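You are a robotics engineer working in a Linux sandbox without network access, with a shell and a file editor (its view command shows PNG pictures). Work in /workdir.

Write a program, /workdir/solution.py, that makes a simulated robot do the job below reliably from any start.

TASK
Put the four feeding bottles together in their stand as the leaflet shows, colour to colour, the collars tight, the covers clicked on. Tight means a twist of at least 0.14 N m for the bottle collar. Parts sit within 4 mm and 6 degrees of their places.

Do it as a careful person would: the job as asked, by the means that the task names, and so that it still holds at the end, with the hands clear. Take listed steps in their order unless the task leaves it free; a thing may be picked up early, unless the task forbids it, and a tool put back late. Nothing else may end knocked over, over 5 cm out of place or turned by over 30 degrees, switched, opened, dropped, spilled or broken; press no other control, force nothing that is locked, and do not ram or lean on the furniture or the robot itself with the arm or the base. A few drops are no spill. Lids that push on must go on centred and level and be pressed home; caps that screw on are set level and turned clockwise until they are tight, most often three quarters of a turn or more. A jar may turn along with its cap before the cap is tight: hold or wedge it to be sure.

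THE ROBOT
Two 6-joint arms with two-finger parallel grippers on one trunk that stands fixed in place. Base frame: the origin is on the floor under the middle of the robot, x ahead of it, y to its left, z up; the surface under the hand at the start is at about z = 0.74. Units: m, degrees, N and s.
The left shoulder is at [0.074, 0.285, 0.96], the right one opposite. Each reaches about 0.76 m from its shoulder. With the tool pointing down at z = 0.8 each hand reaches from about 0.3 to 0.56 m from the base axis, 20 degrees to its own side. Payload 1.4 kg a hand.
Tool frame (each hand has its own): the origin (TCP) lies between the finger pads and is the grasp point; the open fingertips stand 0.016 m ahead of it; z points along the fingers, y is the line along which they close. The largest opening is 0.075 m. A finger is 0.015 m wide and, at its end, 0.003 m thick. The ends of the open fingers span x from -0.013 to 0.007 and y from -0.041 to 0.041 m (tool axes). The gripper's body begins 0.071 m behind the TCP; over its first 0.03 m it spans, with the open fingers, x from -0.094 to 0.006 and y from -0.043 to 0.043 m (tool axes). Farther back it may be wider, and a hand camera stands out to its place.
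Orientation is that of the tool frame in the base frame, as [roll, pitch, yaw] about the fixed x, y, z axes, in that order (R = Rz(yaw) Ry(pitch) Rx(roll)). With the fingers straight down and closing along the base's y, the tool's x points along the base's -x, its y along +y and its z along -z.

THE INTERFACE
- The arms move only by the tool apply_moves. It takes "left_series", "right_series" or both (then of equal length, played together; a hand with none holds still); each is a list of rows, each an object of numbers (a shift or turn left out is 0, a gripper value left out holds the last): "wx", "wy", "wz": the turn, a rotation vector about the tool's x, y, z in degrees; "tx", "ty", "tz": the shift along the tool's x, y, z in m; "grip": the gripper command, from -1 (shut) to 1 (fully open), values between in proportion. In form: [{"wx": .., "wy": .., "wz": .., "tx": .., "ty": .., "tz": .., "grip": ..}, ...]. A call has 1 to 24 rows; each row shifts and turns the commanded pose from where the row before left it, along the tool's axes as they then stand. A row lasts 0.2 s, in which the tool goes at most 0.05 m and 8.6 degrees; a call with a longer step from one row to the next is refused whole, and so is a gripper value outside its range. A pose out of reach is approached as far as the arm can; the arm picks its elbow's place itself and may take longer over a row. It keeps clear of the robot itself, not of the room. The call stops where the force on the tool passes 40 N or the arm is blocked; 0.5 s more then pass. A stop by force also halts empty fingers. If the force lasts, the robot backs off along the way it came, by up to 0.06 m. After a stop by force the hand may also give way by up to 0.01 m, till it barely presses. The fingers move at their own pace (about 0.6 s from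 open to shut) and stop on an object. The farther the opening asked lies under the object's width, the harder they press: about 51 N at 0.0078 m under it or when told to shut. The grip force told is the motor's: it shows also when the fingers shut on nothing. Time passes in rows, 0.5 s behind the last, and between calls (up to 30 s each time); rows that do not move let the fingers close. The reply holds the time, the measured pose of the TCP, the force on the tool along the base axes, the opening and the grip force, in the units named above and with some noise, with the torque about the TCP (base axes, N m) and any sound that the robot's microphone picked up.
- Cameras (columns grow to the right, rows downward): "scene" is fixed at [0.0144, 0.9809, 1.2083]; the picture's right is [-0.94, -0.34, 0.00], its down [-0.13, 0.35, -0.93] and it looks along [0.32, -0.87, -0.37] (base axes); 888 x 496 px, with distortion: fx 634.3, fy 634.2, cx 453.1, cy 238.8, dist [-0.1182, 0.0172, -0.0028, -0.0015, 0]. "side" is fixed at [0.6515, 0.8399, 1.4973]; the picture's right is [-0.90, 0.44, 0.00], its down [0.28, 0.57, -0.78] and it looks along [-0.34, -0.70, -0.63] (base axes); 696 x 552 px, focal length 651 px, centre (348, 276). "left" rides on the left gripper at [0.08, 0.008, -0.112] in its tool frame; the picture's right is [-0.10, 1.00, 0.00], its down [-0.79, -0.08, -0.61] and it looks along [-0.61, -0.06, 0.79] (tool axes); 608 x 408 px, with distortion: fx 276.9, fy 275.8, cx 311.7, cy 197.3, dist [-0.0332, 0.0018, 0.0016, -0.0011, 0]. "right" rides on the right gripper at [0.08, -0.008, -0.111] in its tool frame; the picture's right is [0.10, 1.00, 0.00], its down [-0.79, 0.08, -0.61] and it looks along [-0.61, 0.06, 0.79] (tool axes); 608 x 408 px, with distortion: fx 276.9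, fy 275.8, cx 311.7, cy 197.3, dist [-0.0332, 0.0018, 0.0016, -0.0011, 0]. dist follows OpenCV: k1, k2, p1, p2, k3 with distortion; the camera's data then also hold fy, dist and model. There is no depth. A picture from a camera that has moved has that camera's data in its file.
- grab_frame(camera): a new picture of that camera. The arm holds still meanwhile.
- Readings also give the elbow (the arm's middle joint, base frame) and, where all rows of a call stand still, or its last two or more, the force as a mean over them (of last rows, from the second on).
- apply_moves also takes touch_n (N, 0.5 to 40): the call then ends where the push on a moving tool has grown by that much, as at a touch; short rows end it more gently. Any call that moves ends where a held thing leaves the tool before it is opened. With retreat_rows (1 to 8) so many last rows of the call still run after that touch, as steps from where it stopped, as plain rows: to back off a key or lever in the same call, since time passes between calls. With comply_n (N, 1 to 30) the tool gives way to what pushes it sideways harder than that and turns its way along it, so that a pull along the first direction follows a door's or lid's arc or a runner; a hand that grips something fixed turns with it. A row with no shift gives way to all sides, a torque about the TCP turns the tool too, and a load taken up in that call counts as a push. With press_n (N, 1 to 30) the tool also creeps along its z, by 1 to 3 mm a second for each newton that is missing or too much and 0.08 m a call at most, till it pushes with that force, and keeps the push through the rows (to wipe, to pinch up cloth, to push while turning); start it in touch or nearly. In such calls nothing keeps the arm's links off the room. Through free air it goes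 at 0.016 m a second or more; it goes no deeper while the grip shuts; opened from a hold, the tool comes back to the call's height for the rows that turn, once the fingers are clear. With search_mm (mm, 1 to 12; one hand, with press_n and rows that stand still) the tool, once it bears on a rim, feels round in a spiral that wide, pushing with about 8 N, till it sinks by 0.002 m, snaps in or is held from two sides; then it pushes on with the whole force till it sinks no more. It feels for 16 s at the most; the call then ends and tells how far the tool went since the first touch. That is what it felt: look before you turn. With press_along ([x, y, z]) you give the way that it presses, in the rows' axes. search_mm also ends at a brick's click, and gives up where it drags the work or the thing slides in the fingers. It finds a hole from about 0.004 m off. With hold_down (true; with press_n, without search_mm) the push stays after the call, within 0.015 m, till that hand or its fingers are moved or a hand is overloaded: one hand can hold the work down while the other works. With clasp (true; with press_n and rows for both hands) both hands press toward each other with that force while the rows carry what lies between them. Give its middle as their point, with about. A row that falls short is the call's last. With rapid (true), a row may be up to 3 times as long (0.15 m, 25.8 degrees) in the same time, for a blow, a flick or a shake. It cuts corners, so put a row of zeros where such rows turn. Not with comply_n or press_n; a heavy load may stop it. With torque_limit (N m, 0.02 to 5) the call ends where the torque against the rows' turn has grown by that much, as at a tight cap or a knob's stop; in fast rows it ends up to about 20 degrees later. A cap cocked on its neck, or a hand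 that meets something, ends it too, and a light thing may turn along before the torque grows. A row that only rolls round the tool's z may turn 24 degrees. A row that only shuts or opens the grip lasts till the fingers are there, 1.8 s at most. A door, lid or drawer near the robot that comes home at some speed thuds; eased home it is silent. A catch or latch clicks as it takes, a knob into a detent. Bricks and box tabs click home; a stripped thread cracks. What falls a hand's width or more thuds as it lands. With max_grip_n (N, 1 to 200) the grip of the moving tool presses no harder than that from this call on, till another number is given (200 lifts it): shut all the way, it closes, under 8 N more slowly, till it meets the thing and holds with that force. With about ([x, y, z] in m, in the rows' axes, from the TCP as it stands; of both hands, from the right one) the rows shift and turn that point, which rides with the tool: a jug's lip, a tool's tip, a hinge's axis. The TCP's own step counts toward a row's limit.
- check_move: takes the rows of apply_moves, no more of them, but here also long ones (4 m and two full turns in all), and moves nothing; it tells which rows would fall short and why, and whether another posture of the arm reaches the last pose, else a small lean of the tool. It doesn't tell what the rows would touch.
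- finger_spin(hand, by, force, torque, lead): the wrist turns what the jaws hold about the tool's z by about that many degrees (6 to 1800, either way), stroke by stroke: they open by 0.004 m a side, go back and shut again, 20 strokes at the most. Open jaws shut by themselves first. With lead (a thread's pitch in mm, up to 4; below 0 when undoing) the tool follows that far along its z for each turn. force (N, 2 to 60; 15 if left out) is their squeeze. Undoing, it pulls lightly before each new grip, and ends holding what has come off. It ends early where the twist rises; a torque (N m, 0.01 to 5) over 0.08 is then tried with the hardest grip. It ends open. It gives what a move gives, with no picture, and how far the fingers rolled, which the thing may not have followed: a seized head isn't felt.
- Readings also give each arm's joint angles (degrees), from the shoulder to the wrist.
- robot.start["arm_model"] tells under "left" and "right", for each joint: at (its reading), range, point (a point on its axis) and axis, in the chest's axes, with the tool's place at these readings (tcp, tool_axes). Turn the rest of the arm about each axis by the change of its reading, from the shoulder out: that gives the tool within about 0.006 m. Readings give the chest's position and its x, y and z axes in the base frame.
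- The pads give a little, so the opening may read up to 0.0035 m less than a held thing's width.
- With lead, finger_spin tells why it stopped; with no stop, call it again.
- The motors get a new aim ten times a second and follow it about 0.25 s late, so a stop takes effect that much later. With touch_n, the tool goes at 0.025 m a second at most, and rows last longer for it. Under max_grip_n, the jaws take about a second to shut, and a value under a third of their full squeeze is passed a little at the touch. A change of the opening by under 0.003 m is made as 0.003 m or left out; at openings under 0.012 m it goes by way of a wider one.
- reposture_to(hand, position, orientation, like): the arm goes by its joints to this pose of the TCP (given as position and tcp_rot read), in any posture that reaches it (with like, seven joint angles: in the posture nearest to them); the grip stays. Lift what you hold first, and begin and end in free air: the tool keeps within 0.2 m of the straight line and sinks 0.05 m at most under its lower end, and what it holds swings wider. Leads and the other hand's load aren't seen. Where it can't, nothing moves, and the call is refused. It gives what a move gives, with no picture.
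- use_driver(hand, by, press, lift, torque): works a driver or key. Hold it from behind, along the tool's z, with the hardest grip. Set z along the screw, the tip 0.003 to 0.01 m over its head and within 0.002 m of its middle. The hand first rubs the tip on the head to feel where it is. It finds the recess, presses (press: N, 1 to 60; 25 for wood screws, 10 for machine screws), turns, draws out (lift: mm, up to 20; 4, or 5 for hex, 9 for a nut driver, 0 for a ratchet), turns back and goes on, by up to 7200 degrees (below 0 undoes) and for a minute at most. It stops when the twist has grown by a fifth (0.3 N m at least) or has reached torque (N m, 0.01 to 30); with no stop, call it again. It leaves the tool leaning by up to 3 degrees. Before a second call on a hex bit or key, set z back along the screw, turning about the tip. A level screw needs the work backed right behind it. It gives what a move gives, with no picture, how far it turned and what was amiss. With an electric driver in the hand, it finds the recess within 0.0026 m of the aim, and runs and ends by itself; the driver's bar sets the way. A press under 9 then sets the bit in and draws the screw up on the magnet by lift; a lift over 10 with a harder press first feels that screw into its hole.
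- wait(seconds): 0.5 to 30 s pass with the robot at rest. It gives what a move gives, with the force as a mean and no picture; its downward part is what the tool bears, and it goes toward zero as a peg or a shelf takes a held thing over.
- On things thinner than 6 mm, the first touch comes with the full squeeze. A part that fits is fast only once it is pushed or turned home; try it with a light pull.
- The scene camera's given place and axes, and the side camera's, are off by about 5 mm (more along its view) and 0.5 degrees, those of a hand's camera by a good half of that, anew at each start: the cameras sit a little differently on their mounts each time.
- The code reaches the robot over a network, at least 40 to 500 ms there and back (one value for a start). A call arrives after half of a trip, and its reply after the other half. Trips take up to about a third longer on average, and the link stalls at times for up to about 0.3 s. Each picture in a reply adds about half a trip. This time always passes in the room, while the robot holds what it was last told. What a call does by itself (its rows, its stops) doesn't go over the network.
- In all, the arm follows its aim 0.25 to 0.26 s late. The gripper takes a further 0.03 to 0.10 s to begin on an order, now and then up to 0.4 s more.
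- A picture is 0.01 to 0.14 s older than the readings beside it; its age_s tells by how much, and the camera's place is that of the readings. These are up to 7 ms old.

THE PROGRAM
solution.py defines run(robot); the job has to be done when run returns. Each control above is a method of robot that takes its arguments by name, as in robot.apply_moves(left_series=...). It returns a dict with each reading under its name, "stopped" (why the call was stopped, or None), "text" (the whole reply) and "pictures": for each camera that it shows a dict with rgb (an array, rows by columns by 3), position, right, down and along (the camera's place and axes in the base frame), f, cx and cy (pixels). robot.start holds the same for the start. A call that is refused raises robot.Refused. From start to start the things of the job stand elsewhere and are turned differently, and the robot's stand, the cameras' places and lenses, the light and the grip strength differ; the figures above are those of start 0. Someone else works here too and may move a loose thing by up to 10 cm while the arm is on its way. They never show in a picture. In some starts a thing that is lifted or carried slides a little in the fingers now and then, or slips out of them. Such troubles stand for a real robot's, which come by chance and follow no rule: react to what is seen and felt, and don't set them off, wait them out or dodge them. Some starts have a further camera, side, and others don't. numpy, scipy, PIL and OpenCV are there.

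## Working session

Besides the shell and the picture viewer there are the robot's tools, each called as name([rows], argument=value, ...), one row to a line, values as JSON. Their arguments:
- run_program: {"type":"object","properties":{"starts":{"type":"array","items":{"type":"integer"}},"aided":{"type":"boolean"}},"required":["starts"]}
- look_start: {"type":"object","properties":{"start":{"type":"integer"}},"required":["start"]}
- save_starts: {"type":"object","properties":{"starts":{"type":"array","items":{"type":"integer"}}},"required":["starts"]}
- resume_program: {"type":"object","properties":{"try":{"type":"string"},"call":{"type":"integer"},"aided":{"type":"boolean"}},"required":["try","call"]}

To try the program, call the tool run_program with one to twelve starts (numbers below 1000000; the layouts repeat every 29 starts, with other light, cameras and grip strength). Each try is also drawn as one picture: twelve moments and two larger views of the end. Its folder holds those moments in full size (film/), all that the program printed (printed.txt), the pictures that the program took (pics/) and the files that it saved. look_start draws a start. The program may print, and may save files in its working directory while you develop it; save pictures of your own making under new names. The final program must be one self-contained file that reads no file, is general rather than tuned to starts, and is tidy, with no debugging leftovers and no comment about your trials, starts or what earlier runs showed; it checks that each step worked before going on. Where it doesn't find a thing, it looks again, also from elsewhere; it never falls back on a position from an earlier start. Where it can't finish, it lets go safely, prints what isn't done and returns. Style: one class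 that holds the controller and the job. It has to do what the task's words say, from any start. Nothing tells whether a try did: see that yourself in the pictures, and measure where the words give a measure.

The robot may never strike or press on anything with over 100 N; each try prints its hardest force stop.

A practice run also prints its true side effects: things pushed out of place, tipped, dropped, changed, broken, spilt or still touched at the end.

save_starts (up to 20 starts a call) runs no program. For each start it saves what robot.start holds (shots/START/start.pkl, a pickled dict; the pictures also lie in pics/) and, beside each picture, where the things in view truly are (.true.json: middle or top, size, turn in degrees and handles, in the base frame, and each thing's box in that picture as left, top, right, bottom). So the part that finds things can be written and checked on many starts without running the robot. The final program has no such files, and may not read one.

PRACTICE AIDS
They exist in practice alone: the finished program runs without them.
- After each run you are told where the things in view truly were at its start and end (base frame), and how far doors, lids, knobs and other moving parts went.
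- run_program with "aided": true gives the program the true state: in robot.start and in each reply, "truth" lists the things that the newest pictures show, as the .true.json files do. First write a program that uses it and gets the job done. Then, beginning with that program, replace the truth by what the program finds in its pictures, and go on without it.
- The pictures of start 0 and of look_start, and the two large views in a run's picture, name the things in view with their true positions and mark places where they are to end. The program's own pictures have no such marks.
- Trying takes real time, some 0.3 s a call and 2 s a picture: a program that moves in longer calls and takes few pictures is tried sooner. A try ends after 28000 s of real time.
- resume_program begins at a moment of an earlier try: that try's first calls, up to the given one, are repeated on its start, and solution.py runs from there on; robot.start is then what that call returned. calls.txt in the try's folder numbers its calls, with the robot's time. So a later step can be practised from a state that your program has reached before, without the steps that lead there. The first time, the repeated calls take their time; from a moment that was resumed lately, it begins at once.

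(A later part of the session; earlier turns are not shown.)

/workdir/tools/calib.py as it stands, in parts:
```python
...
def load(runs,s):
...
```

View /workdir/start0/pics/000_side.png

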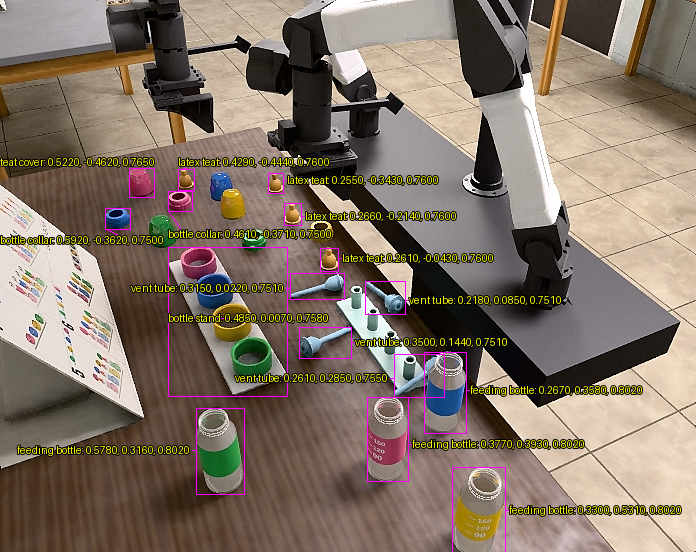

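View /workdir/start0/pics/000_scene.png

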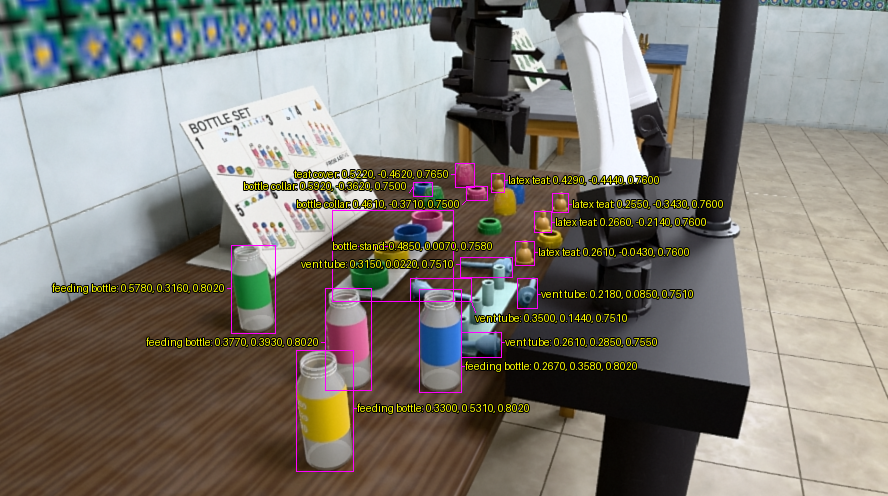

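```bash
cd /workdir; cat tools/calib.py; cat tools/kerr.py; cat tools/kerr3.py; cat tools/mont.py tools/dm.py
```

```text
import sys;sys.path.insert(0,'/workdir/tools')
from truth import *
from kin import *
import vis
def colour(L,st):
    cams=[Cam(st['pictures'][c]) for c in('side','scene')]
    for o in L:
        if o['kind']=='teat':o['col']='teat'
        if o['kind']=='vent':o['col']='vent'
        if o.get('col') is None:
            sc={c:0 for c in('pink','blue','yellow','green')}
            for cam in cams:
                cl=classes(cam.rgb);ol=outline(cam,o['kind'],o['p'],UP)
                if len(ol['u']):
                    for c in sc: sc[c]+=sample(cl[c],(ol['u']-4*ol['n'])[None]).mean()
            o['col']=max(sc,key=sc.get)
def handmask(cams):
    v=np.max([c.rgb.max(2) for c in cams],0);m=np.median([c.rgb.max(2).astype(float)-c.rgb.min(2) for c in cams],0)
    M=np.zeros(v.shape,np.uint8);M[290:]=1
    for P in([(232,150),(246,170),(246,340),(60,340),(95,275)],[(378,143),(392,143),(505,235),(550,310),(385,340)]):
        P=np.array(P)
        if cams[0].name=='right': P=np.c_[623-P[:,0],P[:,1]]
        cv2.fillPoly(M,[P],1)
    return cv2.dilate(M,np.ones((9,9)))
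def visible(cam,L,o,ol):
    ok=np.ones(len(ol['u']),bool)
    if cam.mask is not None: ok&=cam.mask[ol['u'][:,1].astype(int),ol['u'][:,0].astype(int)]==0
    for q in L:
        if q is not o and q['p'] is not None and np.linalg.norm(q['p']-o['p'])<.25 and len(ok): ok&=~(hit(PROF[q['kind']],q['p'],q['a'],cam.C,ol['d'])<ol['dist'])
    return ok
def coarse(cam,L):
    cam.cl=classes(cam.rgb);cam.img=cam.rgb.astype(np.float32);R0=cam.R;best=(-1,)
    O=[(o,outline(cam,o['kind'],o['p'],o['a'],5)) for o in L if o['p'] is not None]
    cl={k:cv2.GaussianBlur(v*(1-cam.mask),(0,0),2) for k,v in cam.cl.items()}
    W=np.mgrid[-8:8.1:.6,-8:8.1:.6,-7:7.1:1.4].reshape(3,-1).T*np.pi/180;Rs=Rot.from_rotvec(W).as_matrix();sc=np.zeros(len(W))
    for o,ol in O:
        ok=visible(cam,L,o,ol)&((ol['ty']>1) if o['kind']=='bottle' else (ol['ty']==0))
        if ok.sum()<4: continue
        for sg in(-1,1):
            d=cam.ray(ol['u'][ok]+sg*3*ol['n'][ok])[::2]@R0
            u=cam.px(cam.C+np.einsum('ni,wij->wnj',d,Rs)@R0.T)
            sc-=sg*sample(cl[o['col']],u).sum(1)
    cam.R=R0@Rs[sc.argmax()]
def measure(cam,L,rng):
    out=[]
    for k,o in enumerate(L):
        if o['p'] is None or np.linalg.norm(o['p']-cam.C)>.6: continue
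        ol=outline(cam,o['kind'],o['p'],o['a'])
        if len(ol['u'])<8: continue
        s,ok,w,pol=edges(cam,ol,o['col'],rng,o['kind']);vi=visible(cam,L,o,ol);ok&=vi
        if ok.sum()<max(8,.4*vi.sum()): continue
        m={a:b[ok] for a,b in ol.items()};m.update(s=s[ok],wt=w[ok],pol=pol[ok],k=k);out.append(m)
    return out
def fitcam(cam,L):
    for rng in(8,6,4,3,2,2):
        M=measure(cam,L,rng)
        if len(M)<2: return None
        J=np.vstack([np.c_[-m['g'],-np.cross(m['X']-cam.C,m['g'])] for m in M]);s=np.concatenate([m['s'] for m in M]);x=np.zeros(6)
        for it in range(4):
            w=1/(1+((s-J@x)/(rng/3))**2);x=np.linalg.solve(J.T@(J*w[:,None])+np.diag([1e4]*3+[1e2]*3),J.T@(w*s))
        cam.C=cam.C+x[:3];cam.R=Rot.from_rotvec(x[3:]).as_matrix()@cam.R
    return M
def draw(cam,M,k=2):
    im=cv2.resize(cam.rgb[...,::-1],None,fx=k,fy=k,interpolation=cv2.INTER_CUBIC)
    for m in M:
        for u,n,s in zip(m['u'],m['n'],m['s']):
            cv2.circle(im,tuple(np.round((u+.5)*k-.5).astype(int)),1,(0,0,255),-1)
            cv2.circle(im,tuple(np.round((u+n*s+.5)*k-.5).astype(int)),0,(0,255,0),-1)
    return im
def load(runs,s):
    st=pickle.load(open(f'/workdir/shots/{s}/start.pkl','rb'));L=parts(things(s));colour(L,st);cams=[]
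    for run in runs:
        for f in sorted(glob.glob(run+'/d/*.pkl')):
            d=pickle.load(open(f,'rb'))
            if d['cam'] in SIGN and d['r'][d['cam']+'_finger_gap']>.07: c=Cam(d['pic']);c.name=d['cam'];c.r=d['r'];c.C0=c.C.copy();c.R0=c.R.copy();c.f_=f;cams.append(c)
    for h in SIGN:
        m=handmask([c for c in cams if c.name==h])
        for c in cams:
            if c.name==h:c.mask=m
    return L,cams
if __name__=='__main__':
    from mont import mont
    out={}
    for s,runs in((0,['runs/004_start0','runs/005_start0']),(3,['runs/004_start3']),(8,['runs/004_start8'])):
        L,cams=load(runs,s);ims=[]
        for c in cams:
            coarse(c,L);M=fitcam(c,L);c.ok=M is not None
            if M:
                c.rms=np.sqrt(np.mean(np.concatenate([m['s'] for m in M])**2));c.nm=len(M)
                if s==0:ims.append(draw(c,M)[:600])
            del c.cl,c.img
        print(s,[(c.nm,round(c.rms,2)) if c.ok else None for c in cams])
        if s==0: cv2.imwrite('v/a.png',mont(ims[2:42:5],2,960))
        out[s]=(L,cams)
    pickle.dump(out,open('cal1.pkl','wb'))
from calib import *
np.set_printoptions(suppress=True,linewidth=200,precision=2)
data,PR,MK=pickle.load(open('cal2.pkl','rb'))
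def axes(h,a):
    p=a[1]+a[2]+a[3]; e=a[1]+a[2]-BEND; Z=rz(a[0]); y=Z[:,1]
    s=base(h)+Z@[0.02,0,0]; el=s+L1*Z@[np.sin(a[1]),0,np.cos(a[1])]; wr=el+L2*Z@[np.sin(e),0,np.cos(e)]; w=wr+L3*Z@[np.sin(p),0,np.cos(p)]
    R=Z@ry(p)@rx(a[4])
    return np.array([base(h),s,el,wr,w,w]),np.array([UP,y,y,y,R[:,0],R[:,2]])
def grav(h,a):
    P,A=axes(h,a);t,R=fk(h,a)
    ms=[(1.5,(P[1]+P[2])/2,1),(1.0,(P[2]+P[3])/2,2),(.45,(P[3]+P[4])/2,3),(.4,P[4]+.02*A[5],4),(.7,P[4]+.09*A[5],5)]
    return np.array([sum(A[j]@np.cross(c-P[j],-9.8*m*UP) for m,c,k in ms if k>=j) for j in range(6)])
def build(s,h,run):
    L,cams=data[s];out=[];prev=None
    for c in cams:
        if c.name!=h or run not in c.f_: continue
        a=canon(h,c.r[h+'_joint angles']);P,A=axes(h,a)
        J=np.vstack([np.c_[-m['g'],-np.cross(m['X']-c.C,m['g'])] for m in c.M]);H=J.T@J/.6**2
        cov=np.linalg.inv(H)+np.diag([.0003**2]*3+[.0005**2]*3)
        e=np.r_[c.C-c.C0,Rot.from_matrix(c.R@c.R0.T).as_rotvec()]
        Jq=np.vstack([np.cross(A,c.C0-P).T,A.T]);Jm=np.kron(np.eye(2),c.R0)
        out.append(dict(e=e,cov=cov,Jq=Jq,Jm=Jm,a=a,g=grav(h,a),dq=np.sign(a-prev) if prev is not None else np.zeros(6),c=c));prev=a
    return out
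if __name__=='__main__':
  for s in data:
    for h in SIGN:
        O=build(s,h,'004')
        E=np.array([o['e'] for o in O]);print(s,h,len(O),'mean',E.mean(0)*[1e3,1e3,1e3,57,57,57],'sd',E.std(0)*[1e3,1e3,1e3,57,57,57])
        for name,fn,ps in(('off',lambda o:np.c_[o['Jq'],o['Jm']],[.05]*6+[.003]*3+[.006]*3),
              ('+grav',lambda o:np.c_[o['Jq'],o['Jm'],o['Jq']*o['g']],[.05]*6+[.003]*3+[.006]*3+[.03]*6),
              ('+dir',lambda o:np.c_[o['Jq'],o['Jm'],o['Jq']*o['g'],o['Jq']*o['dq']],[.05]*6+[.003]*3+[.006]*3+[.03]*6+[.01]*6),
              ('+scale',lambda o:np.c_[o['Jq'],o['Jm'],o['Jq']*o['g'],o['Jq']*(o['a']-[0,.5,1.3,1,0,0])],[.05]*6+[.003]*3+[.006]*3+[.03]*6+[.02]*6),
              ('+sign',lambda o:np.c_[o['Jq'],o['Jm'],o['Jq']*o['g'],o['Jq']*np.tanh(o['g']/.05)],[.05]*6+[.003]*3+[.006]*3+[.03]*6+[.02]*6)):
            W=[np.linalg.cholesky(np.linalg.inv(o['cov'])).T for o in O]
            A=np.vstack([w@fn(o) for w,o in zip(W,O)]);b=np.concatenate([w@o['e'] for w,o in zip(W,O)])
            x=np.linalg.solve(A.T@A+np.diag(1/np.array(ps)**2),A.T@b);r=np.array([o['e']-fn(o)@x for o in O])
            print('  ',name,'chi %.1f'%np.sqrt(np.mean((b-A@x)**2)),1.48*np.median(np.abs(r),0)*[1e3,1e3,1e3,57,57,57],x[:6]/D,x[6:9]*1e3,x[9:12]/D,x[12:]/D)
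from kerr2 import *
G=np.array([0,.05,.1,.5,1.5,0])*D
for s in data:
    for h in SIGN:
        O=build(s,h,'runs')
        for o in O: feats(o,h);o['e']=o['e']-o['Jq']@(G*o['g'])
        print(s,h)
        T=[.003]*3+[.005]*3
        for name,fn,ps in(
              ('base',lambda o:np.c_[o['Jm'],o['Jq'],o['Jb']],T+[.02,.02,.02,.07,.07,.07]+[.02]*3+[.02]*3),
              ('grav',lambda o:np.c_[o['Jm'],o['Jq'],o['Jb'],o['Jq']*o['g']*G],T+[.02,.02,.02,.07,.07,.07]+[.02]*3+[.02]*3+[.5]*6),
              ('sign',lambda o:np.c_[o['Jm'],o['Jq'],o['Jb'],o['Jq']*np.tanh(o['g']/.03)],T+[.02,.02,.02,.07,.07,.07]+[.02]*3+[.02]*3+[.005]*6),
              ('dir ',lambda o:np.c_[o['Jm'],o['Jq'],o['Jb'],o['Jq']*o['dq']],T+[.02,.02,.02,.07,.07,.07]+[.02]*3+[.02]*3+[.005]*6)):
            W=[np.linalg.cholesky(np.linalg.inv(o['cov'])).T for o in O];k=np.ones(len(O))
            for it in range(8):
                A=np.vstack([q*w@fn(o) for q,w,o in zip(k,W,O)]);b=np.concatenate([q*w@o['e'] for q,w,o in zip(k,W,O)])
                x=np.linalg.solve(A.T@A+np.diag(1/np.array(ps)**2),A.T@b);r=np.array([o['e']-fn(o)@x for o in O])
                chi=np.array([np.sqrt(np.mean((w@e)**2)) for w,e in zip(W,r)]);k=1/np.sqrt(1+(chi/2)**4)
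            print('  ',name,'chi %.2f'%np.median(chi),1.48*np.median(np.abs(r),0)*[1e3,1e3,1e3,57,57,57],*((x[:3]*1e3,x[3:6]/D,x[6:12]/D,x[12:15]*1e3,x[15:18]/D) if name=='base' else (x[18:]/(1 if name=='grav' else D),)))
            if name=='base':
                for o,c,e in zip(O,chi,r):
                    if c>3: print('        out',o['c'].f_[-20:],(o['a']/D).round(),np.linalg.solve(o['Jq'],e)/D,o['c'].r[h+'_force'],len(o['c'].M))
import sys,cv2,numpy as np
def mont(ims,cols,w=None):
    if w: ims=[cv2.resize(i,(w,int(i.shape[0]*w/i.shape[1])),interpolation=cv2.INTER_AREA if w<i.shape[1] else cv2.INTER_CUBIC) for i in ims]
    H=max(i.shape[0] for i in ims);W=max(i.shape[1] for i in ims)
    rows=(len(ims)+cols-1)//cols
    o=np.zeros((rows*H,cols*W,3),np.uint8)
    for k,i in enumerate(ims):
        o[(k//cols)*H:(k//cols)*H+i.shape[0],(k%cols)*W:(k%cols)*W+i.shape[1]]=i
    return o
if __name__=='__main__':
    out,cols,w=sys.argv[1],int(sys.argv[2]),int(sys.argv[3])
    ims=[]
    for f in sys.argv[4:]:
        i=cv2.imread(f); 
        cv2.putText(i,f[-28:],(4,16),0,0.55,(0,0,0),3);cv2.putText(i,f[-28:],(4,16),0,0.55,(0,255,255),1)
        ims.append(i)
    cv2.imwrite(out,mont(ims,cols,w))
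import pickle,cv2,sys,glob
sys.path.insert(0,'/workdir/tools');from mont import mont
# dm.py run out cols x0 y0 x1 y1 scale idx...
run,out,cols=sys.argv[1:4];x0,y0,x1,y1=map(int,sys.argv[4:8]);s=float(sys.argv[8])
ims=[]
for i in sys.argv[9:]:
    d=pickle.load(open(run+'/d/%03d.pkl'%int(i),'rb'));im=d['pic']['rgb'][...,::-1]
    im=cv2.resize(im[y0:y1,x0:x1] if d['cam'] in('left','right') else cv2.resize(im,(x1-x0,y1-y0),interpolation=cv2.INTER_AREA),None,fx=s,fy=s,interpolation=cv2.INTER_CUBIC);cv2.putText(im,i+' '+d['tag'],(5,20),0,0.6,(0,255,255),2);ims.append(im)
cv2.imwrite(out,mont(ims,int(cols)))
```

```bash
cd /workdir; python3 tools/dm.py 005_start0 v/a.png 4 0 0 608 408 0.8 0 1 2 3 4 5 6 7 8 9 10 11 2>&1 | tail -3; python3 -c "
import pickle;d=pickle.load(open('shots/0/start.pkl','rb'));print(d.keys());print(d['arm_model']);print(d['text'])"
```

```text
    d=pickle.load(open(run+'/d/%03d.pkl'%int(i),'rb'));im=d['pic']['rgb'][...,::-1]
                  ~~~~^^^^^^^^^^^^^^^^^^^^^^^^^^^^^^^
FileNotFoundError: [Errno 2] No such file or directory: '005_start0/d/000.pkl'
dict_keys(['stopped', 'text', 'time_s', 'left_position', 'left_tcp_rot', 'left_force', 'left_torque', 'left_finger_gap', 'left_gripper_force', 'left_joint angles', 'left_elbow', 'right_position', 'right_tcp_rot', 'right_force', 'right_torque', 'right_finger_gap', 'right_gripper_force', 'right_joint angles', 'right_elbow', 'chest position', 'chest axes', 'pictures', 'arm_model'])
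{'left': {'at': [47.45, 23.66, 0.0, 80.11, 76.0, 90.16, 47.31], 'range': [[-148.0, 173.0], [-88.0, 118.0], [0.0, 0.0], [2.0, 175.0], [-88.0, 88.0], [2.0, 178.0], [-118.0, 118.0]], 'point': [[0.06, 0.3, -0.0409], [0.0735, 0.2852, 0.0], [0.0735, 0.2852, 0.0], [0.1451, 0.2072, 0.2418], [0.3157, 0.0214, 0.2418], [0.3427, -0.0079, 0.1679], [0.3161, 0.0211, 0.1325]], 'axis': [[0.0, 0.0, -1.0], [0.7367, 0.6762, 0.0], [0.0, 0.0, 0.0], [0.7367, 0.6762, 0.0], [0.7367, 0.6762, 0.0], [0.6762, -0.7367, 0.004], [-0.0047, 0.0011, 1.0]], 'slides': [False, False, False, False, False, False, False], 'tcp': [0.2727, 0.0211, 0.0013], 'tool_axes': [[-1.0, 0.0024, -0.0047], [0.0024, 1.0, -0.0011], [0.0047, -0.0011, -1.0]]}, 'right': {'at': [-0.17, 24.64, 0.0, 79.28, 76.23, 89.83, -0.12], 'range': [[-148.0, 173.0], [-88.0, 118.0], [0.0, 0.0], [2.0, 175.0], [-88.0, 88.0], [2.0, 178.0], [-118.0, 118.0]], 'point': [[0.06, -0.3, -0.0409], [0.08, -0.3, 0.0], [0.08, -0.3, 0.0], [0.1901, -0.3004, 0.24], [0.4423, -0.3011, 0.2393], [0.4816, -0.3013, 0.1652], [0.442, -0.3011, 0.13]], 'axis': [[0.0, 0.0, 1.0], [0.003, 1.0, 0.0], [0.0, 0.0, 0.0], [0.003, 1.0, 0.0], [0.003, 1.0, 0.0], [-1.0, 0.003, 0.0027], [-0.0027, 0.003, -1.0]], 'slides': [False, False, False, False, False, False, False], 'tcp': [0.3977, -0.3006, -0.0009], 'tool_axes': [[-1.0, 0.0009, 0.0027], [0.0009, 1.0, 0.003], [-0.0027, 0.003, -1.0]]}}
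time_s: 0.0
left_position: [0.2728, 0.0211, 0.9613]
left_tcp_rot: [-179.9, 0.3, 179.9]
left_force: [0.6, -0.6, -0.8]
left_torque: [-0.03, 0.0, 0.0]
left_finger_gap: 0.0749
left_gripper_force: 0.1
left_joint angles: [47.4, 23.7, 0.0, 80.1, 76.0, 90.2, 47.3]
left_elbow: [0.145, 0.2073, 1.202]
right_position: [0.3977, -0.3006, 0.9591]
right_tcp_rot: [179.8, -0.2, 179.9]
right_force: [0.6, -0.8, -0.2]
right_torque: [0.02, 0.02, 0.0]
right_finger_gap: 0.0749
right_gripper_force: 0.1
right_joint angles: [-0.2, 24.6, 0.0, 79.3, 76.2, 89.8, -0.1]
right_elbow: [0.19, -0.3001, 1.2001]
chest position: [-0.0, 0.0001, 0.9601]
chest axes: [[1.0, 0.0, 0.0], [0.0, 1.0, 0.0], [0.0, 0.0, 1.0]]
```

```bash
cd /workdir; python3 tools/dm.py runs/005_start0 v/a.png 3 0 0 608 408 0.9 0 1 2 3 4 5 6 7 8 9 10 11; python3 tools/dm.py runs/005_start0 v/b.png 2 0 0 608 408 1.4 12 13 14 15; ls runs/005_start0/d; cat tools/bundle.py
```

```text
000.pkl
001.pkl
002.pkl
003.pkl
004.pkl
005.pkl
006.pkl
007.pkl
008.pkl
009.pkl
010.pkl
011.pkl
012.pkl
013.pkl
014.pkl
015.pkl
016.pkl
017.pkl
from calib import *
import scipy.sparse as sp, scipy.sparse.linalg as spl
data=pickle.load(open('cal1.pkl','rb'))
PROF['ring'][:2,1]=0.008; MARKS['bottle']=[(.025,.039,'label'),(.025,.09,'label')]
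for s,(L,cams) in data.items():
    cams[:]=[c for c in cams if c.ok]
    for c in cams: c.cl={k:v.astype(np.float32) for k,v in classes(c.rgb).items() if k=='vent'}
    for o in L:
        if o['kind']=='vent':
            best=(-1,)
            for y in np.arange(0,360,4)*D:
                t=o['t']['tilt']*D;a=np.array([np.sin(t)*np.cos(y),np.sin(t)*np.sin(y),np.cos(t)]);p=o['c']-a*.049
                X=np.array([p+a*h for h in np.arange(.005,.09,.01)]+[p+a*.082+k*np.cross(a,UP)*.01 for k in(-1,1,-1,1)])
                sc=sum(sample(c.cl['vent'],c.px(X)[None]).sum() for c in cams)
                if sc>best[0]:best=(sc,p,a)
            o['p'],o['a']=best[1:];print(o['t']['yaw'],np.arctan2(o['a'][1],o['a'][0])/D)
        o['p0']=o['p'].copy()
    for c in cams: del c.cl
P0={k:v.copy() for k,v in PROF.items()}
for it,rng in enumerate((6,4,3,3,2,2,2)):
    idx={};n=0
    def ix(key,m):
        global n
        if key not in idx: idx[key]=n;n+=m
        return idx[key]
    R=[];Cc=[];V=[];S=[];W=[];row=0;KK=[]
    def add(cols,vals,N):
        R.append(np.repeat(np.arange(row,row+N),vals.shape[1]));Cc.append(np.broadcast_to(cols,vals.shape).ravel());V.append(vals.ravel())
    for s,(L,cams) in data.items():
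        for ci,c in enumerate(cams):
            c.M=measure(c,L,rng);del c.cl,c.img
            for m in c.M:
                o=L[m['k']];N=len(m['s']);g=m['g'];k=o['kind']
                add(ix((s,'c',ci),6)+np.arange(6),np.c_[-g,-np.cross(m['X']-c.C,g)],N)
                add(ix((s,'o',m['k']),6)+np.arange(6),np.c_[g,np.cross(m['X']-o['p'],g)],N)
                b=ix(k,2*(len(PROF[k])+3));gr=(g*m['rad']).sum(1);gh=g@o['a'];w=m['w'];sg=m['seg']
                add(b+2*sg[:,None]+np.arange(4),np.c_[gr*(1-w),gh*(1-w),gr*w,gh*w],N)
                add(ix((s,'b',c.name),2)+np.arange(2),np.c_[m['pol'],np.ones(N)],N)
                S.append(m['s']);W.append(m['wt']);row+=N;KK+=[k]*N
    J=sp.csr_matrix((np.concatenate(V),(np.concatenate(R),np.concatenate(Cc))),shape=(row,n));S=np.concatenate(S);W=np.concatenate(W);KK=np.array(KK)
    pw=np.zeros(n);pm=np.zeros(n)
    for key,b in idx.items():
        if isinstance(key,str):
            m=len(PROF[key]);pw[b:b+2*(m+3)]=1/.001**2;pm[b:b+2*m]=(P0[key]-PROF[key]).ravel()
            if key!='ring': pw[b+3]=1/1e-5**2
            pw[b+2*m-3]=1/1e-4**2
        elif key[1]=='c': pw[b:b+6]=[1e3]*3+[1e2]*3
        elif key[1]=='b': pw[b:b+2]=1
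        else:
            o=data[key[0]][0][key[2]];v=o['kind']=='vent'
            pw[b:b+6]=([1/.002**2]*3+[1/.03**2]*3) if v else [1/(.003 if o['kind']=='ring' else .00005)**2]*2+[1e12]*4;pm[b:b+3]=o['p0']-o['p']
    x=np.zeros(n)
    for k in range(4):
        w=W/(1+((S-J@x)/(rng/4))**2)/.5**2
        x=spl.spsolve((J.T@sp.diags(w)@J+sp.diags(pw)).tocsc(),J.T@(w*S)+pw*pm)
    e=S-J@x;print(it,{k:round(float(np.median(np.abs(e[KK==k]))*1.48),2) for k in PROF})
    for key,b in idx.items():
        if isinstance(key,str):
            m=len(PROF[key]);PROF[key]+=x[b:b+2*m].reshape(-1,2);PROF[key][0,1]=PROF[key][1,1];PROF[key][-1,1]=PROF[key][-2,1];PROF[key][[0,-1],0]=0
            if key in MARKS: MARKS[key]=[(r+x[b+2*(m+j)],h+x[b+2*(m+j)+1],t) for j,(r,h,t) in enumerate(MARKS[key])]
        elif key[1]=='c': c=data[key[0]][1][key[2]];c.C=c.C+x[b:b+3];c.R=Rot.from_rotvec(x[b+3:b+6]).as_matrix()@c.R
        elif key[1]=='o': o=data[key[0]][0][key[2]];o['p']=o['p']+x[b:b+3];o['a']=Rot.from_rotvec(x[b+3:b+6]).apply(o['a'])
        elif it==6: print(key,x[b:b+2].round(2))
for k in PROF: print(k,(PROF[k]*1000).round(1).tolist(),[(round(r*1000,1),round(h*1000,1)) for r,h,t in MARKS.get(k,[])])
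for s,(L,cams) in data.items():
    P=np.array([o['p'] for o in L if o['kind']=='ring']);print(np.linalg.norm(np.diff(P,axis=0),axis=1).round(4),P.mean(0).round(4),(P-[o['p0'] for o in L if o['kind']=='ring']).round(4)[:,:2].tolist())
    for o in L:
        if o['kind']=='vent':print(o['p'].round(4),(o['p']+.098*o['a']).round(4))
pickle.dump((data,PROF,MARKS),open('cal2.pkl','wb'))
```

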